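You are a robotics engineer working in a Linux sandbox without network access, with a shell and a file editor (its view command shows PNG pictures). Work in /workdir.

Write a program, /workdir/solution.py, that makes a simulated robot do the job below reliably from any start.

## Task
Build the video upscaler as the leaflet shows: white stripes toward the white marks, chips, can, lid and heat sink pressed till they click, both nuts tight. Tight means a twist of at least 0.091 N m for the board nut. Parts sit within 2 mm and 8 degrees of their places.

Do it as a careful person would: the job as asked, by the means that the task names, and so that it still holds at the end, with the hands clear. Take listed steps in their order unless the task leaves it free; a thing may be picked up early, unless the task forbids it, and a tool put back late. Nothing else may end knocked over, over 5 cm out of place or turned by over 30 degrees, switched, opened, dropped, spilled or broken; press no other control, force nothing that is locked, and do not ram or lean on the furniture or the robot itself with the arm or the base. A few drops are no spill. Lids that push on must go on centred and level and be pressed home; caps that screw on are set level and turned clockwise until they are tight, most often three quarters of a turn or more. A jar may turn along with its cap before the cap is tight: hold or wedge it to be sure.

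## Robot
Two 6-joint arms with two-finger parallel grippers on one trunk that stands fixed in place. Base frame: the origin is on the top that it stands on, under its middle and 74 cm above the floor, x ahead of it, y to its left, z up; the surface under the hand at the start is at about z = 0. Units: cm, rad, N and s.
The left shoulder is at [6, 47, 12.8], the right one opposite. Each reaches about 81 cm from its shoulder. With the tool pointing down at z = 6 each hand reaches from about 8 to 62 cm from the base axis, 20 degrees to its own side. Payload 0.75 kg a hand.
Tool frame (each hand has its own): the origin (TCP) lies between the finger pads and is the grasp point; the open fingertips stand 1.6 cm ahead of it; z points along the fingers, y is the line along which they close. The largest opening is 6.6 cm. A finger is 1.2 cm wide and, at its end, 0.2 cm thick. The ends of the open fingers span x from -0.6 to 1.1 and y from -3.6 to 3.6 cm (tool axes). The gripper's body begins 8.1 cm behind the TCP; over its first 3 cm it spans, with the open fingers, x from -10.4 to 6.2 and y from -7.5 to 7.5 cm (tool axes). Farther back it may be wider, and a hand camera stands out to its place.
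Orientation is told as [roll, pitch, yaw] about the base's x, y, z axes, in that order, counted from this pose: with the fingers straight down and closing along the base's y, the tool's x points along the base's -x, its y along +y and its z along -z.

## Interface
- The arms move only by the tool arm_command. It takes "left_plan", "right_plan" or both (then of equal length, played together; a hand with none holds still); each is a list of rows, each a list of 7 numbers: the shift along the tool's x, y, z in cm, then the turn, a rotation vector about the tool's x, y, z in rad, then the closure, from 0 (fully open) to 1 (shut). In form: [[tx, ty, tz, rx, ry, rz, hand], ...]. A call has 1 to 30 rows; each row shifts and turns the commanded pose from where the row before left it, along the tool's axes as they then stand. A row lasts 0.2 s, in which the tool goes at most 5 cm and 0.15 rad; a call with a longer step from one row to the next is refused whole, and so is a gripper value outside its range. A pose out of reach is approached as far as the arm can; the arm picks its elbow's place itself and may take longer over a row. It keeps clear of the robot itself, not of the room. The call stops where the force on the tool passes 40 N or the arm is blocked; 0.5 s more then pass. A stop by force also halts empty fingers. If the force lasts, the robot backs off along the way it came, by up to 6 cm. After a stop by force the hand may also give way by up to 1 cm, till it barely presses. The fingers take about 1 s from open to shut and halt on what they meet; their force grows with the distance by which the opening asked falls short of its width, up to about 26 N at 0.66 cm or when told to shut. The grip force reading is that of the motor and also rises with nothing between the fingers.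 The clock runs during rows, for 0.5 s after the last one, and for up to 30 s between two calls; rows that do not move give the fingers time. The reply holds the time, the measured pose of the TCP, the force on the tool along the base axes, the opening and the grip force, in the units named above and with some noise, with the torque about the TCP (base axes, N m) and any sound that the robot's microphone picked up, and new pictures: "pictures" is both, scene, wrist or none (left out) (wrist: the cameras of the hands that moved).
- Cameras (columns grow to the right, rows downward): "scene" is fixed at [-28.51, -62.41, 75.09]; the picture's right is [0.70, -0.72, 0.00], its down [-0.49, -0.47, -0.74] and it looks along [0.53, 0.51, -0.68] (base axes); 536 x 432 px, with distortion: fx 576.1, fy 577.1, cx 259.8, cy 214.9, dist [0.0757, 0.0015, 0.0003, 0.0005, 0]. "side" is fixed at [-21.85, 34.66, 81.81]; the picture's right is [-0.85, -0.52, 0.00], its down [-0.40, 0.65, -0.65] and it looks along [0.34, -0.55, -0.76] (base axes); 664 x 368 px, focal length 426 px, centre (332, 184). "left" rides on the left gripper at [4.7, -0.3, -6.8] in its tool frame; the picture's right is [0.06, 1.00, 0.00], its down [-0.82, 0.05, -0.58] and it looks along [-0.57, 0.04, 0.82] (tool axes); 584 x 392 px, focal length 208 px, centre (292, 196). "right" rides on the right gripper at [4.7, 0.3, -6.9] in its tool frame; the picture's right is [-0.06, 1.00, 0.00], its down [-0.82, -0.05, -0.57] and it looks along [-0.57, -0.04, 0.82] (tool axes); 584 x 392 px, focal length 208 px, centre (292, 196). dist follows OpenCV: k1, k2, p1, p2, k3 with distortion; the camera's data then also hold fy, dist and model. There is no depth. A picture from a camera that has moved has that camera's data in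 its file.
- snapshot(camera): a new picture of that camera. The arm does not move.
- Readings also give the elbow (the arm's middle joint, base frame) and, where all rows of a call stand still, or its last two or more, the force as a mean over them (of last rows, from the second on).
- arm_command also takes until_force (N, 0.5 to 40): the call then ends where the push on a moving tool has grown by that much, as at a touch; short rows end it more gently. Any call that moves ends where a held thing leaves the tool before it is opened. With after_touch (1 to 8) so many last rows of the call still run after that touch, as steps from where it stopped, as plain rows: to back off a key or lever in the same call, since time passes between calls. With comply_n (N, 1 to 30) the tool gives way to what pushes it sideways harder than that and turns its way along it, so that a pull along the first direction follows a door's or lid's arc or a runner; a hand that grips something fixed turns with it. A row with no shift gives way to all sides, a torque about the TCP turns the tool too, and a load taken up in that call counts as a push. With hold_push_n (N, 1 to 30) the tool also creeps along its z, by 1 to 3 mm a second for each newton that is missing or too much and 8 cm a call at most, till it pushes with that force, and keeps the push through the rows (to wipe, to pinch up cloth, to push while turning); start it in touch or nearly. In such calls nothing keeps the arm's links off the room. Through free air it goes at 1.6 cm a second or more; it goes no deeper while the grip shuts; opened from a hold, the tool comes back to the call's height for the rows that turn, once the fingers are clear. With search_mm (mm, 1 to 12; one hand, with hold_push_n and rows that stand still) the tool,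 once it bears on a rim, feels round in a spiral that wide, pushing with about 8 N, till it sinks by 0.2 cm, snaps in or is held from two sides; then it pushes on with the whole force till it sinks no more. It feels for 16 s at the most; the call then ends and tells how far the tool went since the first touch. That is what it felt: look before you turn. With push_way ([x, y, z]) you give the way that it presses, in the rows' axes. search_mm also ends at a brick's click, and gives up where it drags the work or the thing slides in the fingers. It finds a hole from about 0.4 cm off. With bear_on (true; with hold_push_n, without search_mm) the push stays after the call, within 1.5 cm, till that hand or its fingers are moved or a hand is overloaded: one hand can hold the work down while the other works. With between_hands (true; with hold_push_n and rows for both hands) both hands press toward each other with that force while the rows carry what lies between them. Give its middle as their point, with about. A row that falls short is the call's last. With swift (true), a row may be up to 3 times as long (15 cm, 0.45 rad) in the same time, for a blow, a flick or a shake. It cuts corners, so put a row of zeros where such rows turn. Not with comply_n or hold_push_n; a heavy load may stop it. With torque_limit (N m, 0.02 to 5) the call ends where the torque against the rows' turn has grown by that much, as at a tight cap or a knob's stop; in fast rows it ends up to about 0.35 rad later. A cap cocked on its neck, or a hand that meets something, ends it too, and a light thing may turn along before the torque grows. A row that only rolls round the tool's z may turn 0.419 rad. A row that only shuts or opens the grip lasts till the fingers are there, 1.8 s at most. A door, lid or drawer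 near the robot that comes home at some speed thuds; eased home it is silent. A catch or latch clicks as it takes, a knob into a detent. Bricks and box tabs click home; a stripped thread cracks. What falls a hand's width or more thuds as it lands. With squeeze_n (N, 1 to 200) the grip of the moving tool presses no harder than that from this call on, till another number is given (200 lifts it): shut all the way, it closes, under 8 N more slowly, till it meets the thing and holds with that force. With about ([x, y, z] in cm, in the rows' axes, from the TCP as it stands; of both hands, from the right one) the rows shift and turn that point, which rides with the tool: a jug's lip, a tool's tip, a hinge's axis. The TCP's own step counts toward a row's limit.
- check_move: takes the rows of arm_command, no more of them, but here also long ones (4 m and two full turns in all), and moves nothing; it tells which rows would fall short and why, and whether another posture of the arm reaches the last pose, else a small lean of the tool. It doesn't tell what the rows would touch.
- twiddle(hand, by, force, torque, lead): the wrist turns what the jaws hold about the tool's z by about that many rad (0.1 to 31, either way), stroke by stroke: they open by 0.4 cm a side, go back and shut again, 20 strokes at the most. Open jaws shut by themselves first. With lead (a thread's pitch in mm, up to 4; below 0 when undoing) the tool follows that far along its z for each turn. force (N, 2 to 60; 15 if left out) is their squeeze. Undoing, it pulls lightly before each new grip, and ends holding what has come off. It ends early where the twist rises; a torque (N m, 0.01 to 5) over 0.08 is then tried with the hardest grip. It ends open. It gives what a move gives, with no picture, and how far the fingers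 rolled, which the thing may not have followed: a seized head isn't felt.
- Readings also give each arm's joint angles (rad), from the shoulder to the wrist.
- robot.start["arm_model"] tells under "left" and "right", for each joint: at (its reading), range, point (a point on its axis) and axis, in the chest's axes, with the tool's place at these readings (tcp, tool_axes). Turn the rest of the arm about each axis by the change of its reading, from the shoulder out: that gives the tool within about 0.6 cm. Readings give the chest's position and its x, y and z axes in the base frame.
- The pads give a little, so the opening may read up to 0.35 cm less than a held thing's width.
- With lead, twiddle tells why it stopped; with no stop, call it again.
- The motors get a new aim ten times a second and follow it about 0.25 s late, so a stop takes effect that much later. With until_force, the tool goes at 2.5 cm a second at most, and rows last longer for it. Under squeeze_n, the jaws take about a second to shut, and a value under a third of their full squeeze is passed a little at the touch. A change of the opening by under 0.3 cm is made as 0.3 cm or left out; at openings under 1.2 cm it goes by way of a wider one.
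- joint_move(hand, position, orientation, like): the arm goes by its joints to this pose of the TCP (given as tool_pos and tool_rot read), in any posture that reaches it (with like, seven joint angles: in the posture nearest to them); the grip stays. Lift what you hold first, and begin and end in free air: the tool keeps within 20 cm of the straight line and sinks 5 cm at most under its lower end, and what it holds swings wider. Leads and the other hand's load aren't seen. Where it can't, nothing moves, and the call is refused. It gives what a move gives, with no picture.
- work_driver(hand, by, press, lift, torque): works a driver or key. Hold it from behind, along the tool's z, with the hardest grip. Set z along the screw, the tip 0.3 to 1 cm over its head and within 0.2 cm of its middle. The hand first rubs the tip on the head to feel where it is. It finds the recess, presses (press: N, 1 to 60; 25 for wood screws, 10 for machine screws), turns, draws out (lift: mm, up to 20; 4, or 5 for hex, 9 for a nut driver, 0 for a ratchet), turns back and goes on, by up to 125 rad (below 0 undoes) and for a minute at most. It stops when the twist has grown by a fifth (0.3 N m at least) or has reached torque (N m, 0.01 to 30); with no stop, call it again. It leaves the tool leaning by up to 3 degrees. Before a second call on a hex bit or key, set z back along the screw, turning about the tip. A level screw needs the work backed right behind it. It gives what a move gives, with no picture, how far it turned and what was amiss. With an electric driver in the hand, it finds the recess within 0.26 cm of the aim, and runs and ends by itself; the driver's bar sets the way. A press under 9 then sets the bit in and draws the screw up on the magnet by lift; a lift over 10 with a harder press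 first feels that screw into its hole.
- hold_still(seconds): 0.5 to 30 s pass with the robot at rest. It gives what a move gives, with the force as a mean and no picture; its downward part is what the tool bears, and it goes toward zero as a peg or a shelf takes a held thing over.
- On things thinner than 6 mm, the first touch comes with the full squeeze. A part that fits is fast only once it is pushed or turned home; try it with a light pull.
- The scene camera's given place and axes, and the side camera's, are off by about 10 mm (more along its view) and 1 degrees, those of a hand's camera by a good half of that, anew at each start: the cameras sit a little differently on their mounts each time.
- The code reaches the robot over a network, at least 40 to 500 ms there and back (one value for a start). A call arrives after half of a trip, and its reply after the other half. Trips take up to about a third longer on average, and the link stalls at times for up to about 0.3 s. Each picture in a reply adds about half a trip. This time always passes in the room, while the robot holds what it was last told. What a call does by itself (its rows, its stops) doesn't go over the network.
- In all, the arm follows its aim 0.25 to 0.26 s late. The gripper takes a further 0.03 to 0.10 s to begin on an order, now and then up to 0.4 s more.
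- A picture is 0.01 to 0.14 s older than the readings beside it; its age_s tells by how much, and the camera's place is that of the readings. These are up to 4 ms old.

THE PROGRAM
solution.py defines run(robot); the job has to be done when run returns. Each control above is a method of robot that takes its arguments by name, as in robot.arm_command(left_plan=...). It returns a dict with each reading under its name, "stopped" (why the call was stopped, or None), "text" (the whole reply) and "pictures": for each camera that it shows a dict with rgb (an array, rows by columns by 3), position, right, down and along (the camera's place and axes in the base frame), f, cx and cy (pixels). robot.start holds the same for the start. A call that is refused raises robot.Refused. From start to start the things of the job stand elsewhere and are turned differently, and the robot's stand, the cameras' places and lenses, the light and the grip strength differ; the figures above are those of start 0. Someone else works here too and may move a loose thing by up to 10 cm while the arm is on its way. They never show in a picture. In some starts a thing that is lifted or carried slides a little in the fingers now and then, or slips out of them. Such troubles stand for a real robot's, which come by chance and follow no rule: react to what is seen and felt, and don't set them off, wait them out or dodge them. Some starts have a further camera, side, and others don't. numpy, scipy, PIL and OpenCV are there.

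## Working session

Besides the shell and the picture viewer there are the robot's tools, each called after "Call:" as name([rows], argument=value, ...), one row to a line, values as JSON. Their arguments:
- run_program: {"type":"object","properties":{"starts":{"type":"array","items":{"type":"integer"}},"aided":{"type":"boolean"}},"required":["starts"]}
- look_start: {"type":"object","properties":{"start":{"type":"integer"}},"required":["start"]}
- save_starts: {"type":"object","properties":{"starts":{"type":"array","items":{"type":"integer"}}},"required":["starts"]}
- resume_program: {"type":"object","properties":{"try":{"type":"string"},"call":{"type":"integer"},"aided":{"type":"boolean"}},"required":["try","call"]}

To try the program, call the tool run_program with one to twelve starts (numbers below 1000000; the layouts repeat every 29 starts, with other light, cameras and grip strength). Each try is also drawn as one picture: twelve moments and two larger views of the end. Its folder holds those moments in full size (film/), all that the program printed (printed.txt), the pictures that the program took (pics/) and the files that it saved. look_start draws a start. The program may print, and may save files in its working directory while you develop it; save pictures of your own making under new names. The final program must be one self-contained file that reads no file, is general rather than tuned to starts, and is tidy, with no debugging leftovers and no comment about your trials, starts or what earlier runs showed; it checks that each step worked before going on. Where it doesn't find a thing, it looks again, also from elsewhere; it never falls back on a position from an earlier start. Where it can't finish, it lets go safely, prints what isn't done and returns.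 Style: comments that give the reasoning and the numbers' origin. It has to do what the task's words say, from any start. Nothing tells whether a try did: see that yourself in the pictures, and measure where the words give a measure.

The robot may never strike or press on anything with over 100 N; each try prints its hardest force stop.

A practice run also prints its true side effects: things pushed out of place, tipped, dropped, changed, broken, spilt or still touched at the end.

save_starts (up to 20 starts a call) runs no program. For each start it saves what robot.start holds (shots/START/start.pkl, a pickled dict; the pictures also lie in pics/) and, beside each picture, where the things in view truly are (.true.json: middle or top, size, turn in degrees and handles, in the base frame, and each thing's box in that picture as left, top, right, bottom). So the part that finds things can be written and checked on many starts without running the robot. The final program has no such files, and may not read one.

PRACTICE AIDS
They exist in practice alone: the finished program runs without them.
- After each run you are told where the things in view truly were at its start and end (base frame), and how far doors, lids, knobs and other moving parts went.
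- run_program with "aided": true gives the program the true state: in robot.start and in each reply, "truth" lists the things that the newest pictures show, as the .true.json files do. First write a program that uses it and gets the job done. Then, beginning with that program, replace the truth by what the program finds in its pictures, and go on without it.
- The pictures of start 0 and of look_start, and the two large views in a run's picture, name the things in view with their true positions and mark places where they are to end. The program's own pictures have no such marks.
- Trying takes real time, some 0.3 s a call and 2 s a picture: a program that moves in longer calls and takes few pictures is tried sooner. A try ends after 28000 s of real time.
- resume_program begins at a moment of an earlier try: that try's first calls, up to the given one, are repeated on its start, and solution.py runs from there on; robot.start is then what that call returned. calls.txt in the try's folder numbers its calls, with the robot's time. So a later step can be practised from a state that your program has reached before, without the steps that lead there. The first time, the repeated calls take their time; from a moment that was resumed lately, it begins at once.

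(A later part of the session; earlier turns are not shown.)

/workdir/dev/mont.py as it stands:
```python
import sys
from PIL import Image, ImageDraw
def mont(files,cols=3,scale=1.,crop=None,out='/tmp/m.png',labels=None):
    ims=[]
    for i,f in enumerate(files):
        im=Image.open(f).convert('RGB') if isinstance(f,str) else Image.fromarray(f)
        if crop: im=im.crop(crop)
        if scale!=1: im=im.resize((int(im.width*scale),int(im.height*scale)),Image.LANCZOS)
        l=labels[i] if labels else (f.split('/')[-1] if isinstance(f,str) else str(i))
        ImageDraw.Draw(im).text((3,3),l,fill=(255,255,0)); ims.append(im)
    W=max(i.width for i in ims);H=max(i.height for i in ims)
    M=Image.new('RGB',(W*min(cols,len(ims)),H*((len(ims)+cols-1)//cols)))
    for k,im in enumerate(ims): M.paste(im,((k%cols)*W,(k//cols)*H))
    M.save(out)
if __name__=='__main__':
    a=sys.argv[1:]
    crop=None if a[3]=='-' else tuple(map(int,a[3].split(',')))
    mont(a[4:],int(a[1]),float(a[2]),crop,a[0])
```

```bash
cd /workdir && cat src/c_arm.py && cat src/a_geo.py
```

```text
# -------------------------------------------------------------------------------------- moving
OPENING = 6.6  # cm, the fingers wide open
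TIP = 1.6  # cm from the TCP to the fingertips
MOUNT = from_twist([4.651, 0.264, -6.868, -0.468, -0.498, 1.576])  # the camera, as drawn
# How far each joint's aim must lead it, either way, before friction lets it follow (rad).
STICK = np.array([0.003, 0.017, 0.008, 0.005, 0.003, 0.002])
SAG = np.array([0.0, 0.020, 0.007, 0.0, 0.002, 0.0])  # how far its weight pulls each joint down
STIFF = np.array([150, 300, 330, 40, 120, 40])  # N m per rad
STEP = 0.13  # cm; the motors' aims ignore changes of less than a millimetre


LOG=[];TAG=[""] #DBG
class Trouble(Exception):
    """A step did not work; it may be tried again."""


class Arm:
    """One arm. Poses given to it are true ones: it allows for the joints' offsets."""

    def __init__(self, robot, side):
        self.robot, self.side = robot, side
        self.chain = Chain(robot.start, side)
        self.offsets, self.mount = np.zeros(6), MOUNT
        self.closure = 0.0
        self.clicks = 0
        self.take(robot.start)
        self.aim = self.chain.forward(self.q)

    def take(self, reply):
        """Notes a reply's readings. The pose is told more finely than the joint angles."""
        self.reply = reply
        coarse = np.array(reply[self.side + "_joint angles"])[Chain.JOINTS]
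        fine = self.chain.solve(read_pose(reply, self.side), coarse)
        self.q = coarse if fine is None else fine
        if reply.get('heard') or reply.get('stopped'): print('   EXTRA',reply['time_s'],reply.get('heard'),reply.get('stopped')) #DBG
        self.clicks += "snap" in str(reply.get("heard"))
        self.gap = reply[self.side + "_finger_gap"]
        self.force = np.array(reply.get(self.side + "_mean force", reply[self.side + "_ft_force"]))
        # About the hand's own axis, only the last joint's friction shows in the torque.
        self.torque = -read_pose(reply, self.side)[:3, 2] @ reply[self.side + "_moment"]
        return reply

    @property
    def tool(self):
        return self.chain.forward(self.q + self.offsets)

    @property
    def camera(self):
        return self.tool @ self.mount

    def joints_for(self, target, near=None):
        q = self.chain.solve(target, (self.q if near is None else near) + self.offsets)
        if q is None or np.any(np.clip(q - self.offsets, *self.chain.limits.T) != q - self.offsets):
            raise Trouble("a pose is out of reach")
        return q - self.offsets

    def rows(self, *aims, pace=4.5):
        """Rows that lead from the present aim through others, at most `pace` cm and 0.14 rad each."""
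        rows = []
        for start, aim in zip((self.aim, *aims), aims):
            turn = to_twist(inverse(start) @ aim)[3:]
            shift = aim[:3, 3] - start[:3, 3]
            n = int(max(np.linalg.norm(shift) / pace, np.linalg.norm(turn) / 0.14)) + 1
            axes = [(start @ pose(turn=turn * k / n))[:3, :3] for k in range(n)]
            rows += [[*(a.T @ shift / n), *(turn / n), self.closure] for a in axes]
        return rows

    def play(self, rows, **options):
        for k in range(0, len(rows), 30):
            plan = [[float(v) for v in row] for row in rows[k:k + 30]]
            self.take(self.robot.arm_command(**{self.side + "_plan": plan}, **options))
            if self.reply["stopped"]:
                self.aim = self.chain.forward(self.q)
                return False
            for row in plan:
                self.aim = self.aim @ from_twist(row)
        return True

    def rest(self, rows=1):
        return [[0, 0, 0, 0, 0, 0, self.closure]] * rows

    def aim_at(self, q, way):
        """The aim that brings the joints to q against their weight and friction, moving this way."""
        reach = np.linalg.norm(self.chain.forward(q)[:2, 3] - self.chain.points[0, :2])
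        grow = np.array([1, reach / 50, 1, 1, 1, 1])  # the shoulder's load grows with the reach
        return self.chain.forward(q + grow * (np.clip(way / 0.002, -1, 1) * STICK - SAG))

    def travel(self, *targets, pace=3.0):
        """Goes along straight lines, to within about 0.3 cm."""
        q, aims = self.q, []
        for start, target in zip((self.tool, *targets), targets):
            twist = gap_between(target, start)
            n = int(max(np.linalg.norm(twist[:3]) / pace, np.linalg.norm(twist[3:]) / 0.1)) + 1
            for k in range(1, n + 1):
                before, q = q, self.joints_for(moved(start, twist * k / n), q)
                if not aims:
                    aims.append(self.aim_at(before, q - before))
                aims.append(self.aim_at(q, q - before))
        if not self.play(self.rows(*aims)):
            return False
        miss = gap_between(targets[-1], self.tool)
        if np.linalg.norm(miss[:3])>.8: print('  SHORT',targets[-1][:3,3],miss) #DBG
        if np.linalg.norm(miss[:3]) < 2.5 and np.linalg.norm(miss[3:]) < 0.12:
            return True
        self.reset_aim()  # the robot has cut rows short, so later ones would go astray
        return False

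    def reset_aim(self):
        """Names the aim outright, in free air. Rows only shift it, so it is unknown at the start
        and after a stop."""
        self.aim = self.aim_at(self.q, np.zeros(6))
        turn = Rotation.from_matrix(self.aim[:3, :3] @ DOWN[:3, :3]).as_euler("xyz")
        before=self.tool #DBG
        self.take(self.robot.joint_move(hand=self.side, position=self.aim[:3, 3].tolist(),
                                        orientation=turn.tolist(),
                                        like=np.insert(self.q, 2, 0).tolist()))
        print('  reset',gap_between(self.tool,before),self.reply['stopped']) #DBG

    def nudge(self, twist):
        return self.play(self.rows(moved(self.aim, twist), pace=0.5))

    def push(self, newtons):
        """Bears down that much harder, straight down: each joint is bent by its share."""
        jac = self.chain.jacobian(self.q)
        bend = -jac[2] / 100 * newtons / STIFF
        return self.play(self.rows(moved(self.aim, jac @ bend), pace=0.3) + self.rest(2))

    def descend(self, goal, end, touch):
        """Steps down over a pose to the height `end` above it, or till something bears the hand.

        Joints that keep moving one way follow far more finely than joints that hunt, so the hand
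        is steered while it sinks. A halt only counts below the height `touch`. Returns the height.
        """
        outward = np.r_[goal[:2, 3] - self.chain.points[0, :2], 0]
        outward /= np.linalg.norm(outward)
        lag, forces = 0.0, []
        s='' #DBG
        for step in range(60):
            error = gap_between(goal, self.tool)
            height = -error[2]
            s+=' (%d %d %d|%.0f)'%(round(100*np.cross(outward,error[:3])[2]),round(-100*outward@error[:3]),round(100*height),self.force[2]) #DBG
            if np.linalg.norm(error[:2]) > 1.5:
                raise Trouble("the hand is held off its way")
            forces.append(self.force[2])
            borne = self.force[2] - min(np.median(forces[:5]), 6)
            if height < end + 0.05 or lag > 0.9 or (lag > 0.4 and borne > 4) or borne > 12:
                break
            # The arm gives way outward as it sticks and slips, so that error is met more gently.
            error[:3] = 0.9 * error[:3] - 0.4 * outward * (outward @ error[:3])
            error[2] = -STEP
            error[3:] *= 0.8 if step < 4 else 0.0
            if not self.nudge(error):
                break
            sunk = height - (self.tool[2, 3] - goal[2, 3])
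            lag = max(0.0, lag + STEP - sunk) if height < touch else 0.0
        print('  down',step,s,np.round(gap_between(goal,self.tool)[3:]*1000)) #DBG
        return self.tool[2, 3] - goal[2, 3]

    def rise(self, by, pace=0.5):
        return self.travel(shifted(self.tool, (0, 0, by)), pace=pace)

    def roll(self, angle, step, **options):
        """Turns the hand clockwise about its own axis."""
        n = int(np.ceil(abs(angle) / step))
        return self.play([[0, 0, 0, 0, 0, angle / n, self.closure]] * n, **options)

    def twist(self):
        """The torque that holds the hand back from turning clockwise; the mean of six readings."""
        readings = []
        for _ in range(6):
            self.play(self.rest(1))
            readings.append(self.torque)
        return np.mean(readings)

    def grip(self, gap):
        self.closure = float(np.clip(1 - gap / OPENING, 0, 1))
        self.play(self.rest(1))

    def ease(self):
        """Takes the arm's weight off the work, so that the hand stays put when it opens."""
        self.play(self.rest(3))
        if self.force[2] > 6:
            self.push(4 - self.force[2])

    def let_go(self, gap, rise):
        self.ease()
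        self.grip(min(gap, OPENING))
        self.rise(rise)

    def look(self):
        self.play(self.rest(1), pictures="wrist")
        rgb = self.reply["pictures"][self.side]["rgb"]
        LOG.append(dict(tag=TAG[0], rgb=rgb, q=self.q, cam=self.camera, tool=self.tool, gap=self.gap, truth=self.reply.get("truth"), t=self.reply["time_s"], mount=self.mount)) #DBG
        return View(rgb, self.camera, behind_fingers(self, rgb.shape, 2))


def hand_at(x, y, z, yaw, lean=0.0):
    """The tool with its fingertips' middle at a point, leaning away from its camera's side."""
    return level(x, y, z, yaw) @ DOWN @ pose(turn=(0, -lean, 0)) @ pose((0, 0, -TIP))


def calibrate(arm, views, board):
    """Fits the joints' offsets, the camera's mount and the board's place to pads seen.

    Each view is (joint readings, pads, their pixels). Returns the board and the rms miss in px.
    """
    def unpack(x):
        return x[:6], MOUNT @ from_twist(x[6:12]), level(x[12], x[13], BOARD_TOP, x[14])

    def misses(x):
        offsets, mount, place = unpack(x)
        out = [project(inverse(arm.chain.forward(q + offsets) @ mount) @ place, PAD_POINTS[pads])
               - pixels for q, pads, pixels in views]
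        return np.r_[np.concatenate(out).ravel(), x[:12] / spread]

    spread = np.array([0.003] + [0.05] * 5 + [1.0] * 3 + [0.05] * 3)
    x = np.r_[arm.offsets, to_twist(inverse(MOUNT) @ arm.mount), board[:2, 3], yaw_of(board)]
    fit = least_squares(misses, x, x_scale="jac")
    arm.offsets, arm.mount, board = unpack(fit.x)
    return board, np.sqrt(np.mean(fit.fun[:-12] ** 2))


def finger_edges(gap):
    """The outline of both fingertips as the hand camera sees it, in the tool's frame."""
    sides = []
    for s in (-1, 1):
        y = s * (gap / 2 + 0.02)
        sides += [edge((-0.19, y, TIP), (-0.39, y, -2.0), (-1, 0, 0), trim=0.3),
                  edge((-0.19, y, TIP), (0.87, y, TIP), (0, -s, 1), 0.05, 0.15),
                  edge((0.87, y + s * 0.05, TIP), (1.38, y + s * 1.24, -1.0), (1, 0, 0), trim=0.3)]
    return np.concatenate(sides)


def behind_fingers(arm, shape, margin):
    """The pixels that the fingers cover: their tips' outline, drawn on to the picture's rim."""
    mask = np.zeros(shape[:2], np.uint8)
    for s in (-1, 1):
        y = s * arm.gap / 2
        far, near, out, back = project(inverse(arm.mount), [
            (-0.19, y, TIP), (0.87, y, TIP), (1.38, y + s * 1.24, -1.0), (-0.39, y, -2.0)])
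        bend = near + 1.5 * (out - near)
        corners = [far, near, bend, bend + (s * 300, -10), bend + (s * 300, 300),
                   far + 6 * (back - far)]
        cv2.fillPoly(mask, [np.round(corners).astype(np.int32)], 1)
    return cv2.dilate(mask, np.ones((2 * margin + 1,) * 2, np.uint8))


def square_fingers(arm, pictures):
    """Finds the last joint's offset, which only shows in how the fingers lie in the picture.

    The fingers are grey and the bench and board are not, so they stand out in the mean colour
    strength of some pictures. Returns the share of their outline that was found.
    """
    colour = np.mean([np.ptp(rgb, axis=2) for rgb in pictures], axis=0).astype(np.float32)
    edges, hand = finger_edges(arm.gap), np.eye(4)
    for reach in (14, 8, 4, 2):
        pixels, normals, fall = find_edges(-colour, inverse(arm.mount) @ hand, edges, reach)
        good = fall > 2
        hand, miss = fit_pose(arm.mount, hand, np.eye(4), [0.1, 0.1, 0.1, 0.001, 0.001, 0.1],
                              edges[good, 0], pixels[good], normals[good], reach / 4)
    roll = yaw_of(hand)
    arm.offsets[5] += roll
    arm.mount = level(0, 0, 0, -roll) @ arm.mount
    print('fingers',to_twist(hand)) #DBG
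    return np.sum(np.abs(miss) < 1) / len(edges)


from dataclasses import dataclass, replace

import cv2
import numpy as np
from scipy.optimize import least_squares
from scipy.spatial.transform import Rotation
from scipy.special import expit

# ------------------------------------------------------------------------------------ geometry
# A pose is a 4 x 4 matrix; a twist is (shift in cm, rotation vector in rad).


def pose(place=(0, 0, 0), turn=(0, 0, 0)):
    m = np.eye(4)
    m[:3, :3] = cv2.Rodrigues(np.array(turn, float))[0]
    m[:3, 3] = place
    return m


def from_twist(v):
    return pose(v[:3], v[3:6])


def to_twist(m):
    return np.r_[m[:3, 3], Rotation.from_matrix(m[:3, :3]).as_rotvec()]


def inverse(m):
    out = np.eye(4)
    out[:3, :3] = m[:3, :3].T
    out[:3, 3] = -m[:3, :3].T @ m[:3, 3]
    return out


def carry(m, points):
    return np.asarray(points, float) @ m[:3, :3].T + m[:3, 3]


def level(x, y, z, yaw=0.0):
    return pose((x, y, z), (0, 0, yaw))


def yaw_of(m):
    return np.arctan2(m[1, 0], m[0, 0])


def shifted(m, by):
    """The pose moved along the base axes."""
    return pose(by) @ m


def moved(m, twist):
    """The pose moved, and turned on the spot, by a twist along the base axes."""
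    out = pose(turn=twist[3:]) @ m
    out[:3, 3] = m[:3, 3] + twist[:3]
    return out


def gap_between(target, now):
    """The twist, along the base axes, that takes one pose to another."""
    turn = Rotation.from_matrix(target[:3, :3] @ now[:3, :3].T).as_rotvec()
    return np.r_[target[:3, 3] - now[:3, 3], turn]


DOWN = pose(turn=(0, np.pi, 0))  # the tool's axes at roll = pitch = yaw = 0


def read_pose(reply, side):
    m = pose(reply[side + "_tool_pos"])
    m[:3, :3] = Rotation.from_euler("xyz", reply[side + "_tool_rot"]).as_matrix() @ DOWN[:3, :3]
    return m


class Chain:
    """Kinematics of one arm, from the robot's own model of it."""

    JOINTS = [0, 1, 3, 4, 5, 6]  # the third of the seven readings is a dummy

    def __init__(self, start, side):
        model, chest = start["arm_model"][side], np.array(start["chest position"])
        self.at = np.array(model["at"])[self.JOINTS]
        self.limits = np.array(model["range"])[self.JOINTS]
        self.points = np.array(model["point"])[self.JOINTS] + chest
        axes = np.array(model["axis"])[self.JOINTS]
        self.axes = axes / np.linalg.norm(axes, axis=1, keepdims=True)
        self.tool = pose(model["tcp"] + chest)
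        self.tool[:3, :3] = Rotation.from_matrix(np.transpose(model["tool_axes"])).as_matrix()

    def links(self, q):
        out = [np.eye(4)]
        for axis, point, angle in zip(self.axes, self.points, q - self.at):
            step = pose(turn=axis * angle)
            step[:3, 3] = point - step[:3, :3] @ point
            out.append(out[-1] @ step)
        return out

    def forward(self, q):
        return self.links(q)[-1] @ self.tool

    def jacobian(self, q):
        links = self.links(q)
        tcp = (links[-1] @ self.tool)[:3, 3]
        axes = np.array([m[:3, :3] @ a for m, a in zip(links, self.axes)])
        points = np.array([carry(m, p) for m, p in zip(links, self.points)])
        return np.r_[np.cross(axes, tcp - points).T, axes.T]

    def solve(self, target, q):
        """The joint angles near q that give the pose, or None where it is out of reach."""
        q = np.array(q, float)
        for _ in range(40):
            step = np.linalg.solve(self.jacobian(q), gap_between(target, self.forward(q)))
            size = np.abs(step).max()
            if size < 1e-6:
                return q
            q += step * min(1.0, 0.3 / size)
        return None
```

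```bash
cd /workdir && cat src/b_see.py src/d_parts.py
```

```text
# -------------------------------------------------------------------------------------- seeing
FOCAL, CENTRE = 207.8, np.array([291.5, 195.5])  # the hand camera, in OpenCV's pixel counting


def project(to_camera, points):
    p = carry(to_camera, points)
    return CENTRE + FOCAL * p[..., :2] / np.maximum(p[..., 2:], 0.5)


def sample(image, pixels):
    pixels = pixels.astype(np.float32)
    return cv2.remap(image, pixels[..., 0], pixels[..., 1], cv2.INTER_CUBIC,
                     borderMode=cv2.BORDER_REPLICATE)


def inside(image, pixels, margin=2):
    size = np.array(image.shape[1::-1])
    return np.all((pixels >= margin) & (pixels < size - 1 - margin), axis=-1)


def peak_offset(a, b, c):
    """Where the parabola through three equally spaced values has its top."""
    return 0.5 * (a - c) / np.minimum(a - 2 * b + c, -1e-9)


def fit_pose(camera, guess, prior, spread, points, pixels, normals, scale):
    """The pose that puts each model point on its line (pixel, normal) in the picture.

    The fit is robust beyond `scale` px, and is held to the pose `prior` by `spread`, one
    standard deviation for each part of the twist. Returns it with the misses in px.
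    """
    view = inverse(camera)

    def misses(v):
        return np.sum((project(view @ prior @ from_twist(v), points) - pixels) * normals, axis=1)

    v = to_twist(inverse(prior) @ guess)
    for _ in range(6):
        miss = misses(v)
        jac = np.array([(misses(v + d) - miss) / 1e-5 for d in np.eye(6) * 1e-5]).T
        weight = 1 / (scale ** 2 + miss ** 2)
        hold = 1 / np.square(spread)
        v = v - np.linalg.solve((jac.T * weight) @ jac + np.diag(hold),
                                (jac.T * weight) @ miss + hold * v)
    return prior @ from_twist(v), misses(v)


def edge(a, b, outward, step=0.1, trim=0.1):
    """Points along a straight edge, each with the edge's way and its outward side (n x 3 x 3)."""
    a, b = np.array(a, float), np.array(b, float)
    length = np.linalg.norm(b - a)
    along, count = (b - a) / length, max(1, int((length - 2 * trim) / step) + 1)
    return np.array([[(a + b) / 2 + s * along, along, outward]
                     for s in (np.arange(count) - (count - 1) / 2) * step])


def outline(corners, z=0.0, step=0.1, trim=0.1):
    """The edges of a level polygon that runs anticlockwise."""
    sides = []
    for a, b in zip(corners, np.roll(corners, -1, axis=0)):
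        outward = np.array([b[1] - a[1], a[0] - b[0], 0]) / np.linalg.norm(b - a)
        sides.append(edge((*a, z), (*b, z), outward, step, trim))
    return np.concatenate(sides)


def box(x0, x1, y0, y1):
    return np.array([(x0, y0), (x1, y0), (x1, y1), (x0, y1)], float)


def ring(x, y, radius, count):
    """A polygon whose sides touch a circle."""
    angles = 2 * np.pi * (np.arange(count) + 0.5) / count
    return [x, y] + radius / np.cos(np.pi / count) * np.c_[np.cos(angles), np.sin(angles)]


def find_edges(channel, to_camera, edges, reach, either=False):
    """For each model edge, the steepest outward fall (or change) of a channel within `reach` px.

    Returns the pixels, the edges' normals in the picture and the slopes found.
    """
    at = project(to_camera, edges[:, 0])
    along, outward = (project(to_camera, edges[:, 0] + 0.01 * edges[:, k]) - at for k in (1, 2))
    along /= np.linalg.norm(along, axis=1, keepdims=True) + 1e-12
    normal = along[:, ::-1] * [1, -1]
    normal *= np.sign(np.sum(normal * outward, axis=1, keepdims=True))
    steps = np.arange(-reach - 1, reach + 1.01, 0.5)
    line = at[:, None] + steps[:, None] * normal[:, None]
    profile = sum(sample(channel, line + k * along[:, None]) for k in (-1, 0, 1)) / 3
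    fall = profile[:, :-2] - profile[:, 2:]
    fall = np.abs(fall) if either else fall
    rows, best = np.arange(len(at)), fall[:, 1:-1].argmax(axis=1) + 1
    a, b, c = (fall[rows, best + k] for k in (-1, 0, 1))
    good = (b >= a) & (b >= c) & inside(channel, at)
    shift = steps[best + 1] + 0.5 * np.clip(peak_offset(a, b, c), -1, 1)
    return at + shift[:, None] * normal, normal, b * good


# The board's frame: origin at the middle of the printed board's top, x away from the white marks.
BOARD_TOP = 1.4  # cm above the bench
BOARD_EDGE = box(-9.2, 9.2, -6.2, 6.2)
# What covers the blue print: three chip sockets, the can's socket, the fence and the header.
BOARD_COVERED = [box(-8.2, -2.3, 3.0, 5.0), box(-8.4, -4.5, -1.0, 1.0), box(-8.4, -4.5, -5.0, -3.0),
                 box(-1.9, 0.7, -4.9, -3.5), box(-1.9, 1.5, -1.6, 1.2), box(6.4, 7.2, -1.3, 1.3)]
# The print's free-standing solder pads: x, y and the number of dots, which stand in a row along y.
PADS = np.array([
    (-8.74, -1.12, 2), (-8.73, 3.26, 1), (-8.22, -1.47, 2), (-8.10, 1.94, 3), (-8.03, 1.40, 1),
    (-7.39, 2.28, 3), (-6.55, -1.45, 2), (-5.42, 1.61, 2), (-4.82, 2.68, 2), (-4.22, -5.67, 1),
    (-4.18, 2.59, 3), (-3.93, -4.28, 3), (-3.88, 1.76, 3), (-3.48, -5.89, 1), (-3.22, 1.86, 2),
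    (-2.71, 2.35, 3), (-2.66, -4.17, 2), (-2.44, -0.27, 2), (-2.21, 5.30, 3), (-2.12, -5.88, 1),
    (-2.04, 2.63, 2), (-1.60, -2.85, 1), (-1.51, 2.71, 3), (-1.01, 2.85, 1), (-0.62, -2.22, 3),
    (0.20, -2.61, 1), (0.34, 5.89, 1), (0.38, 3.55, 3), (0.76, -2.01, 2), (1.24, -3.55, 2),
    (1.27, 4.98, 2), (1.41, -4.63, 2), (1.56, -2.93, 3), (1.73, 2.64, 3), (1.76, 0.16, 2),
    (1.79, -1.57, 2), (2.02, -2.29, 2), (2.12, 1.38, 2), (2.12, -4.47, 3), (2.19, -0.22, 2),
    (2.29, 3.45, 1), (2.37, -2.64, 1), (2.55, 5.89, 1), (2.56, 2.99, 3), (2.79, -4.42, 1),
    (2.95, 2.27, 3), (2.99, -2.44, 2), (3.61, 5.80, 1), (3.83, 2.85, 3), (4.00, 3.69, 2),
    (4.48, -3.58, 3), (5.27, 3.87, 3), (5.28, -1.73, 1), (5.49, -3.31, 1), (5.99, 4.90, 1),
    (6.31, 1.64, 2), (6.32, 2.68, 2), (6.34, -1.84, 2), (6.48, 3.24, 2), (7.00, -3.42, 3),
    (7.13, -1.98, 3), (7.54, -4.56, 3), (7.76, -0.93, 1), (7.83, -0.19, 1), (7.91, -1.86, 3),
    (8.06, 0.72, 2), (8.14, -0.31, 3), (8.39, -3.29, 3), (8.51, -1.65, 3), (8.75, 3.97, 3)])
PAD_POINTS = PADS * [1, 1, 0]
DOT_PITCH, DOT_SIGMA = 0.125, 0.035  # cm; a dot of 0.14 cm is taken as a Gaussian


def blueness(rgb):
    r, g, b = np.moveaxis(rgb.astype(np.float32), -1, 0)
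    return (b - np.maximum(r, g)) / (b + 20)


def find_pads(red, to_camera, reach):
    """Matches a drawing of each pad within `reach` px. Returns the pads found and their pixels."""
    at = project(to_camera, PAD_POINTS)
    slope = np.stack([project(to_camera, PAD_POINTS + d) - at for d in np.eye(3)[:2] * 0.01], -1)
    slope /= 0.01
    found, pixels = [], []
    for k in np.flatnonzero(inside(red, at, reach + 14)):
        count, jac = int(PADS[k, 2]), slope[k]
        blur = DOT_SIGMA ** 2 * jac @ jac.T + 0.7 ** 2 * np.eye(2)
        dots = np.outer((np.arange(count) - (count - 1) / 2) * DOT_PITCH, jac[:, 1])
        w, h = np.minimum(12, np.ceil(np.abs(dots[0]) + 3 * np.sqrt(np.diag(blur)))).astype(int)
        u, v = np.round(at[k]).astype(int)
        grid = np.stack(np.meshgrid(np.arange(u - w, u + w + 1), np.arange(v - h, v + h + 1)), -1)
        d = grid[:, :, None] - at[k] - dots
        drawing = np.exp(-0.5 * np.sum(d @ np.linalg.inv(blur) * d, axis=-1)).sum(axis=-1)
        window = red[v - h - reach:v + h + reach + 1, u - w - reach:u + w + reach + 1]
        score = cv2.matchTemplate(window, drawing.astype(np.float32), cv2.TM_CCOEFF_NORMED)
        j, i = np.unravel_index(score.argmax(), score.shape)
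        if score[j, i] > 0.75 and 0 < min(i, j) and max(i, j) < 2 * reach:
            fine = [peak_offset(*score[j, i - 1:i + 2]), peak_offset(*score[j - 1:j + 2, i])]
            found.append(k)
            pixels.append(at[k] + [i - reach, j - reach] + fine)
    return np.array(found, int), np.reshape(pixels, (-1, 2))


def fit_board(rgb, camera, guess, spread, reaches=(5, 2)):
    """The board's pose from its pads, with the pads that agree on it and their pixels."""
    red, board = rgb[..., 0].astype(np.float32), guess
    for reach in reaches:
        found, pixels = find_pads(red, inverse(camera) @ board, reach)
        if len(found) < 6:
            return guess, found, pixels
        lines = (np.repeat(PAD_POINTS[found], 2, axis=0), np.repeat(pixels, 2, axis=0),
                 np.tile(np.eye(2), (len(found), 1)))
        for scale in (reach / 2, 0.2):
            board, miss = fit_pose(camera, board, guess, spread, *lines, scale)
    good = np.linalg.norm(miss.reshape(-1, 2), axis=1) < 0.6
    return board, found[good], pixels[good]


def bench_grid(middle, half, z, step):
    """Points of a level square, as rows along y by columns along x."""
    ticks = np.arange(-half, half + step / 2, step)
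    x, y = np.meshgrid(middle[0] + ticks, middle[1] + ticks)
    return np.stack([x, y, np.full_like(x, z)], axis=-1)


def draw(shapes, half, step, yaw):
    """A top view of filled polygons (corners, value), turned by yaw, on a grid as bench_grid's."""
    n = int(round(half / step))
    image = np.zeros((2 * n + 1, 2 * n + 1), np.float32)
    turn = level(0, 0, 0, yaw)[:2, :2]
    for corners, value in shapes:
        fixed = np.round((corners @ turn.T / step + n) * 16).astype(np.int32)
        cv2.fillConvexPoly(image, fixed, float(value), shift=4)
    return image


def search_board(rgb, camera, middle, half):
    """The board's pose with no guess but a patch of bench; the camera may be some degrees off."""
    blue, step = blueness(rgb), 0.25
    grid = bench_grid(middle, half + 13, BOARD_TOP, step)
    pixels = project(inverse(camera), grid)
    top = (sample(blue, pixels) > 0.12) * inside(blue, pixels).astype(np.float32)
    # Blue counts for the board where its print is, and against it on the rim and the sockets.
    shapes = [(box(-10.7, 10.7, -7.7, 7.7), -1), (BOARD_EDGE, 1)]
    shapes += [(corners, -1) for corners in BOARD_COVERED]
    tries = []
    for yaw in np.radians(np.arange(0, 360, 4)):
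        score = cv2.matchTemplate(top, draw(shapes, 13, step, yaw), cv2.TM_CCORR)
        j, i = np.unravel_index(score.argmax(), score.shape)
        tries.append((score[j, i], level(*grid[j + 52, i + 52], yaw)))
    rough = max(tries, key=lambda t: t[0])[1]
    edges, spread = outline(BOARD_EDGE, 0, 0.4, 0.6), [2, 2, 1.5, 0.1, 0.1, 0.2]
    fits = []
    for guess in (rough, rough @ level(0, 0, 0, np.pi)):  # only the pads tell the ends apart
        board = guess
        for reach in (12, 6, 3):
            pixels, normals, fall = find_edges(blue, inverse(camera) @ board, edges, reach)
            good = fall > 0.03
            board, _ = fit_pose(camera, board, guess, spread, edges[good, 0], pixels[good],
                                normals[good], reach / 4)
        fits.append(fit_board(rgb, camera, board, spread, (4, 3, 2)))
    return max(fits, key=lambda fit: len(fit[1]))


# --------------------------------------------------------------------------------------- parts
# A part's frame has its origin at the middle of its top, x away from the stripe, z up.


def prism(corners, top=0.0, foot=None):
    return np.array([(x, y, z) for z in {top, top if foot is None else foot} for x, y in corners])


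def slab(half_x, half_y):
    return box(-half_x, half_x, -half_y, half_y)


def grey(rgb):
    return rgb.astype(np.float32).mean(axis=2, keepdims=True)


def colour(rgb):
    return rgb.astype(np.float32)


@dataclass
class Kind:
    """What is known of a kind of part; lengths in cm, measured in close pictures of it."""
    name: str
    width: float  # where the jaws take it
    length: float  # along the jaws
    tall: float  # from its foot to its top
    stand: float  # the foam under it in the tray
    depth: float  # how far below its top the fingertips go
    symmetry: int  # how often it looks the same in a full turn; 0 if it is round
    regions: list  # each is some convex bodies of one shade, the later covering the earlier
    shades: list  # of the ground and the regions: one row for each way that light may fall
    patch: np.ndarray  # the body whose picture is searched for
    core: np.ndarray  # the body whose picture is fitted; it leaves out rims that may glint
    least: float  # the likeness from close by that other things stay under
    mark: float = 0  # how much lighter the last region is at least, or darker if below 0
    grounds: tuple = ()  # the shades of the ground where it does not lie in the tray
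    channel: object = grey


def chip(name, half, text):
    top, patch = slab(half, 0.69), prism(slab(half + 0.2, 0.89), 0, -0.35)
    stripe = box(0.135 - half, 0.5 - half, -0.62, 0.62)
    regions = [[prism(top, 0, -0.35)], [prism(top)], [prism(box(*line)) for line in text],
               [prism(stripe)]]
    return Kind(name, 1.55, 2 * half, 0.65, 0.5, 0.3, 1, regions, [(130, 70, 40, 80, 210)], patch, patch,
                least=0.7, mark=35, grounds=(65,))


LONG_CHIP = chip("long scaler chip", 2.575, [(-1.45, 1.85, 0.08, 0.44), (-0.85, 1.25, -0.44, -0.08)])
FRAME_CHIP = chip("frame store chip", 1.575, [(-0.85, 1.25, 0.06, 0.33), (-0.6, 1.0, -0.33, -0.06)])
CAN = Kind("clock can", 1.27, 2.0, 0.8, 0.5, 0.4, 1,
           [[prism(slab(1.0, 0.6))], [prism(box(-0.93, -0.55, -0.48, 0.48))],
            [prism(box(-0.47, 0.83, -0.26, 0.26))],
            [prism(box(-0.38, -0.05, -0.11, 0.11)), prism(box(0.07, 0.74, -0.12, 0.12))]],
           [(125, metal, 205, 185, 110) for metal in (110, 150, 210)],
           prism(slab(1.2, 0.8)), prism(box(-0.8, 0.8, -0.45, 0.45)),
           least=0.55, mark=-25, grounds=(75,))
LID = Kind("shield lid", 3.0, 3.6, 0.8, 0.0, 0.5, 2,
           [[prism(ring(x, y, 0.1, 8)) for x in (-1, 0, 1) for y in (-0.6, 0.6)]],
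           [(130, 40)], prism(slab(1.45, 1.1)), prism(slab(1.45, 1.1)), least=0.5, mark=-15)
SINK = Kind("heat sink", 1.3, 2.4, 2.2, 0.0, 1.0, 2,
            [[prism(slab(1.18, 0.67), 0, -2.2)], [prism(slab(1.18, 0.67))]],
            [(130, 35, 35)], prism(slab(1.4, 0.9)), prism(slab(1.4, 0.9), 0.1, -2.3),
            least=0.75, grounds=(75,))
OUTPUT = Kind("output board", 4.1, 1.5, 1.5, 0.0, 0.9, 1,
              [[prism(box(-0.55, 0.55, y - 0.45, y + 0.45))] for y in (1.38, 0, -1.38)],
              [((40, 40, 40), (190, 35, 35), (200, 200, 200), (190, 150, 25))],
              prism(slab(0.75, 2.0)), prism(slab(0.75, 2.0)), least=0.7, channel=colour)
NUT = Kind("board nut", 1.5, 1.5, 1.2, 0.0, 0.8, 0,
           [[prism(ring(0, 0, 0.75, 24), 0, -1.2)], [prism(ring(0, 0, 0.74, 24))],
            [prism(ring(0, 0, 0.26, 12))]],
           [((140, 140, 140), (160, 120, 40), np.multiply((120, 90, 25), shine), (70, 55, 20))
            for shine in (1, 1.9)], prism(ring(0, 0, 0.95, 16)), prism(ring(0, 0, 0.52, 16)),
           least=0.68, mark=-8, grounds=((50, 115, 80), (30, 50, 125)), channel=colour)


@dataclass
class View:
    rgb: np.ndarray
    camera: np.ndarray
    hidden: np.ndarray  # the pixels that the fingers cover


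def top_view(view, grid, channel=colour):
    """A picture's values at a grid of points, and which of these points it shows."""
    pixels = project(inverse(view.camera), grid)
    seen = inside(view.rgb, pixels) & (sample(view.hidden, pixels) == 0)
    return np.maximum(sample(channel(view.rgb), pixels), 0), seen


def bare_bench(views, grid):
    """Which points of a grid show the bench's green mat in some view."""
    bare = False
    for view in views:
        top, seen = top_view(view, grid)
        r, g, b = cv2.split(top)
        bare = bare | seen & (g - np.maximum(r, b) > 0.05 * (g + 20))
    return bare


def find_changes(before, after, grid):
    """The patches that differ between two scans, each point as the nearest camera sees it.

    Returns each as (weight, pose), with the pose's x along the patch.
    """
    change, nearest = np.zeros(grid.shape[:2], np.float32), np.full(grid.shape[:2], np.inf)
    for old, new in zip(before, after):
        (a, seen), (b, seen_now) = top_view(old, grid), top_view(new, grid)
        a, b = (cv2.GaussianBlur(np.log(top + 20), (0, 0), 0.6) for top in (a, b))
        seen = cv2.erode(np.uint8(seen & seen_now), None, iterations=3) > 0
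        b -= np.median((b - a)[seen])  # the exposure changes from picture to picture
        distance = np.linalg.norm(grid - new.camera[:3, 3], axis=-1)
        use = seen & (distance < nearest)
        # A shade counts as new only where no neighbouring point had it.
        change[use] = np.maximum(b - cv2.dilate(a, None), cv2.erode(a, None) - b).max(axis=2)[use]
        nearest[use] = distance[use]
    change = cv2.GaussianBlur(np.clip(change - 0.1, 0, 0.3), (0, 0), 1.5)
    find_changes.dbg=change #DBG
    count, labels = cv2.connectedComponents(np.uint8(change > 0.05))
    patches = []
    for label in range(1, count):
        points, weights = grid[labels == label], change[labels == label]
        if len(points) > 30:
            (xx, xy), (_, yy) = np.cov(points[:, :2].T, aweights=weights)
            patches.append((weights.sum(), level(*np.average(points, 0, weights),
                                                 np.arctan2(2 * xy, xx - yy) / 2)))
    return patches


def on_any_ground(kind):
    """The kind as it may look on the bench or the board too, at the price of more false finds."""
    more = [(ground, *shades[1:]) for ground in kind.grounds for shades in kind.shades]
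    return replace(kind, shades=kind.shades + more)


def correlate(layers, patterns):
    return sum(cv2.matchTemplate(layer, pattern.astype(np.float32), cv2.TM_CCORR)
               for layer, pattern in zip(layers, patterns))


def search_part(kind, view, middle, half, yaws, step=0.1):
    """Matches drawings of the part with a top view of a level square, in each of some turns.

    Logarithms of the shades are compared, less a plane for the light; a likeness of 1 means the
    same pattern at the same contrast. Returns the best places as (likeness, pose), in order.
    """
    n = int(np.linalg.norm(kind.patch[:, :2], axis=1).max() / step) + 2
    grid = bench_grid(middle, half + n * step, middle[2], step)
    top, seen = top_view(view, grid, kind.channel)
    layers = np.array(cv2.split(np.log((cv2.GaussianBlur(top, (0, 0), 0.04 / step) + 20) / 100)))
    hull = cv2.convexHull(kind.patch[:, :2].astype(np.float32))[:, 0]
    shapes = [(body[body[:, 2] == 0, :2], k + 1) for k, bodies in enumerate(kind.regions)
              for body in bodies]
    scores = []
    for yaw in yaws:
        mask = draw([(hull, 1)], n * step, step, yaw)
        y, x = np.indices(mask.shape)
        light = np.linalg.qr(np.c_[mask.ravel(), (mask * x).ravel(), (mask * y).ravel()])[0]
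        own = correlate([np.sum(layers ** 2, axis=0)], [mask])
        for plane in light.T:
            own -= correlate([layers.sum(axis=0)], [plane.reshape(mask.shape)]) ** 2 / len(layers)
        labels = draw(shapes, (n + 1 / 3) * step, step / 3, yaw).astype(int)
        likeness = []
        for shades in kind.shades:
            drawing = cv2.GaussianBlur(np.array(shades, np.float32)[labels], (0, 0), 0.24 / step)
            drawing = np.log(np.array(cv2.split(drawing[1::3, 1::3])) + 20) * mask
            drawing -= (light @ (light.T @ drawing.mean(axis=0).ravel())).reshape(mask.shape)
            likeness.append(2 * correlate(layers, drawing) / (np.abs(own) + np.sum(drawing ** 2)))
        whole = correlate([np.float32(seen)], [mask]) > 0.9 * mask.sum()
        scores.append(np.max(likeness, axis=0) * whole)
    best, turn = np.max(scores, axis=0), np.argmax(scores, axis=0)
    found = []
    for _ in range(4):
        j, i = np.unravel_index(best.argmax(), best.shape)
        found.append((best[j, i], level(*grid[j + n, i + n], yaws[turn[j, i]])))
        cv2.circle(best, (int(i), int(j)), int(1.3 / step), 0.0, -1)
    return found


def depth_in(body, to_camera, pixels):
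    """How far each pixel lies inside the outline of a convex body, in px."""
    corners = project(to_camera, body)
    corners = corners[cv2.convexHull(corners.astype(np.float32), returnPoints=False)[:, 0]]
    along = np.roll(corners, -1, axis=0) - corners
    inward = along[:, ::-1] * [-1, 1] / (np.linalg.norm(along, axis=1, keepdims=True) + 1e-9)
    return (pixels @ inward.T - np.sum(corners * inward, axis=1)).min(axis=1)


def shares(kind, to_camera, pixels, blur):
    """A column for each region's share of each pixel, and three for a sloping ground."""
    columns = [sum(expit(1.7 * depth_in(body, to_camera, pixels) / blur) for body in bodies)
               for bodies in kind.regions]
    return np.c_[np.transpose(columns), np.ones(len(pixels)), (pixels - pixels.mean(axis=0)) / 50]


def fit_part(kind, views, guess, spread, blurs=(1.6, 1.0, 1.0)):
    """The pose at which a part's regions, each of whatever shade suits it, explain the pictures.

    `spread` says how far each part of the twist may go. Returns the pose and how much lighter
    the last region is than what it covers.
    """
    spread = np.array(spread, float) * [1, 1, 1, 1, 1, kind.symmetry > 0]
    free, v = np.flatnonzero(spread), np.zeros(6)
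    for blur in blurs:
        patches = []
        for view in views:
            to_camera = inverse(view.camera) @ guess
            corners = project(to_camera @ from_twist(v), kind.core)
            low = np.clip(corners.min(axis=0), 0, view.rgb.shape[1::-1]).astype(int)
            high = np.clip(corners.max(axis=0) + 1, 0, view.rgb.shape[1::-1]).astype(int)
            pixels = np.mgrid[low[0]:high[0], low[1]:high[1]].reshape(2, -1).T
            keep = depth_in(kind.core, to_camera @ from_twist(v), pixels) > 0
            pixels = pixels[keep & (view.hidden[pixels[:, 1], pixels[:, 0]] == 0)]
            if len(pixels) < 50:
                return guess, 0.0
            # The camera's own blur is about 0.87 px.
            soft = cv2.GaussianBlur(kind.channel(view.rgb), (0, 0), np.sqrt(blur ** 2 - 0.75))
            values = soft[pixels[:, 1], pixels[:, 0]].reshape(len(pixels), -1)
            patches.append((to_camera, pixels, values, np.ones((len(pixels), 1))))
        for _ in range(3):
            normal, right = np.diag(1 / spread[free] ** 2), -v[free] / spread[free] ** 2
            for to_camera, pixels, values, weight in patches:
                columns = shares(kind, to_camera @ from_twist(v), pixels, blur)
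                solver = np.linalg.pinv(columns * weight, 1e-4)
                shades = solver @ (values * weight)
                miss = values - columns @ shades
                noise = 1.5 * np.median(np.abs(miss)) + 0.5
                jac = []
                for d in np.eye(6)[free] * 1e-3:
                    change = shares(kind, to_camera @ from_twist(v + d), pixels, blur) - columns
                    change = change @ shades * weight / 1e-3
                    jac.append((change - (columns * weight) @ (solver @ change)).ravel())
                jac = np.array(jac) / (4 * noise)  # neighbouring pixels are far from independent
                normal += jac @ jac.T
                right += jac @ (miss * weight).ravel() / (4 * noise)
                weight[:] = (1 + np.mean(miss ** 2, axis=1, keepdims=True) / (2.5 * noise) ** 2) ** -0.5
            v[free] += np.linalg.solve(normal, right)
    fit_part.dbg=[pixels, values, columns @ shades, shades, np.sqrt(np.diag(np.linalg.inv(normal)))] #DBG
    fit_part.ex=1 - np.mean(miss ** 2) / np.mean(values.var(axis=0) + 1) #DBG
    return guess @ from_twist(v), shades[len(kind.regions) - 1].mean()
```

```bash
cd /workdir && cat dev/drop1.py; cat dev/quiet.py; cat dev/s.sh; cat dev/d2.py; cat dev/lib.py; ls runs | tail -30; ls dev
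```

```text
# ---- dev: each part slips out once on its way; the program's own recovery follows
import random
def run(robot):
    np.set_printoptions(precision=3,suppress=True,linewidth=200)
    b=Builder(robot);arm=b.arm
    rng=random.Random(SEED+int(abs(robot.start['right_tool_pos'][0]*1000+robot.start['left_ft_force'][0]*77)))
    play=arm.play;st={}
    def hooked(rows,**k):
        if st.get('mode') and b.held and arm.closure==1:
            st['calls']=st.get('calls',0)+1
            n=None
            if st['mode']=='transit' and len(rows)>10: n=max(2,int(len(rows)*rng.uniform(.1,1)))
            if st['mode']=='descend' and len(rows)<3 and 'pictures' not in k and b.on_board(arm.tool[:3,3]):
                st['k']-=1
                if st['k']<0: n=0
            if st['mode']=='slide' and 'pictures' in k and b.on_board(arm.tool[:3,3]):
                print('HOOK slide');st['mode']=None;raise Trouble('hook')
            if n is not None:
                print('HOOK',st['mode'],n,len(rows),arm.tool[:3,3]);st['mode']=None
                c=1-(arm.gap+.5)/OPENING
                play(rows[:n]+[r[:6]+[c] for r in (rows[n:n+2]+arm.rest(2))])
                play(arm.rest(4));arm.aim=arm.chain.forward(arm.q)
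                b.held=None
                raise Trouble('hook')
        return play(rows,**k)
    arm.play=hooked
    def tighten(step):
        arm.roll(1.2,0.2);arm.ease();arm.grip(2.5);arm.rise(3.5);arm.reset_aim();print('nut at',b.feel_nut(step))
    b.tighten=tighten
    try:
        b.make_room();b.persist(b.survey,3)
        for step in STEPS:
            kind=step.kind;TAG[0]=kind.name;print('==',kind.name,arm.reply['time_s'])
            b.taken,b.laid,b.seated=None,None,False
            st.clear();st.update(mode=rng.choice(['transit','descend','descend','slide']),k=rng.randrange(0,8))
            try:
                b.persist(lambda:b.fit(step),3);print('HOOK done')
            except Trouble as t:
                print('HOOK FAILED',t);b.back_off()
            b.done.append(step)
        b.go(hand_at(17, -3, 14, AHEAD));arm.grip(OPENING);arm.look()
    except Exception:
        import traceback;print(traceback.format_exc())
    import pickle;pickle.dump((LOG,b.board,None,arm.offsets,arm.mount),open('log.pkl','wb'))
    print('END',arm.reply['time_s'])
SEED=1

import builtins
_out=open('dbg.txt','w')
def print(*a,**k): builtins.print(*a,**k,file=_out,flush=True)
# short view of a run's dbg
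for r in "$@"; do echo -n "#### ${r#*_start} "; grep -E '^(==|Trouble|Stopped|Not done|All parts|END|survey|  TRUTH|  nut [0-9h]|Traceback|.*Error|HOOK)|EXTRA.*(thud|crack)' runs/$r/dbg.txt | cut -c1-200 | awk '/^==/{printf "%s ",substr($2,1,2);next}/^  nut h/{printf "h%s t%s] ",$3,$4;next}/^  nut/{gsub(/[][]/," ");printf "[n%s z%s ",$2,$5;next}/^survey/{printf "(%s %s %s) ",$2,$3,$4;next}/^All/{printf "OK ";next}{print}'; done
import glob,sys,re
for f in sorted(glob.glob('runs/%s*/dbg.txt'%sys.argv[1])):
    print('##',f.split('/')[1]);out='';first=True
    for l in open(f):
        l=l.rstrip()
        if l.startswith('== '):
            if out: print(out)
            out=l[3:9];last=None
        elif l.startswith('HOOK d') and 'done' in l: out+=' DONE'
        elif l.startswith('HOOK FAILED'): out+=' FAILED'
        elif l.startswith('HOOK'): out+=' '+l.split()[1][0]
        elif l.startswith('Trouble'):
            t=l[9:]
            for k,v in (('hook',''),('not to be seen','unseen'),('right side','notup'),('get hold','nohold'),('where it should','short'),('not in the fingers','nogrip'),('get round','noround'),('slid','slid'),('not enter','noenter'),('not in its seat','noseat'),('click','noclick'),('reach','reach')):
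                if k in t: t=v;break
            out+=' '+t
        elif l.startswith('  TRUTH'):
            T=eval(l[l.index('['):]);T=[(c,y,t) for n,c,y,t in T if n!='upscal' and not (t==0 and (c[2] in(1.9,3.4,3.0) or c[1]<-17.5 and c[2] in (1.2,1.0)))]
            s=' '.join('<%.0f,%.0f,%.1f y%d t%d>'%(*c,y,t) for c,y,t in T)
            if s!=last: out+=s
            last=s
        elif 'Error' in l: out+=l
    print(out)
import sys,pickle,time;sys.path.insert(0,'/workdir/dev')
import glob
for _f in sorted(glob.glob('/workdir/src/[a-d]_*.py')): exec(open(_f).read())
from mont import mont
np.set_printoptions(precision=3,suppress=True,linewidth=170)
def zoom(rgb,crop,s=5,gam=.7):
    x0,y0,x1,y1=crop;im=cv2.resize(rgb[y0:y1,x0:x1],None,fx=s,fy=s,interpolation=cv2.INTER_CUBIC)
    im=((im/255.)**gam*255).astype(np.uint8)
    return im,(lambda p:tuple(np.round((np.asarray(p)-[x0-.5,y0-.5])*s-.5).astype(int).tolist()))

KINDS=[LONG_CHIP,FRAME_CHIP,CAN,LID,SINK,OUTPUT,NUT]
class _A: pass
def lview(l,mount,m=2):
    a=_A();a.gap=l['gap'];a.mount=mount
    return View(l['rgb'],l['cam'],behind_fingers(a,l['rgb'].shape,m))
def ortho(l,P,hx,hy,s=100):
    x,y=np.meshgrid(np.arange(-hx,hx,1/s),np.arange(hy,-hy,-1/s))
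    o=sample(l['rgb'],project(inverse(l['cam'])@P,np.stack([x,y,0*x],-1)));o=((o/255.)**.7*255).astype(np.uint8)
    for xx in np.arange(-5,5,.5):
        for yy in np.arange(-5,5,.5): cv2.circle(o,(int((xx+hx)*s),int((hy-yy)*s)),1+(xx==0 and yy==0),(255,0,0),-1)
    return o
027_start100
027_start103
027_start117
027_start118
027_start120
027_start121
027_start122
027_start123
027_start124
027_start125
027_start126
027_start127
028_start100
028_start101
028_start102
028_start103
028_start104
028_start105
028_start106
028_start107
029_start100
029_start103
029_start105
029_start107
029_start118
029_start122
030_start100
030_start103
030_start105
030_start118
M31.pkl
M31b.pkl
M31c.pkl
MT0.pkl
b1.py
ba.py
ba2.py
ba3.py
base.py
d2.py
df1.py
df2.py
df3.py
df4.py
drop0.py
drop1.py
e1.py
e10.py
e11.py
e12.py
e13.py
e2.py
e3.py
e4.py
e5.py
e6.py
e7.py
e8.py
e9.py
ed.py
f1.py
g1.py
geo.py
h1.py
h2.py
kin.py
l1.py
lib.py
mont.py
mv.py
n1.py
n2.py
o.png
ortho80.npy
p28.py
p29.py
p30.py
p9.py
pads.npy
pads.py
pads2.py
plot.py
q6.py
quiet.py
res_nut.py
s.sh
src_022
t1.py
t2.py
tray1.py
tray2.py
v1.py
v2.py
v3.py
v4.py
v5.py
v6.py
v7.py
v8.py
view.py
```

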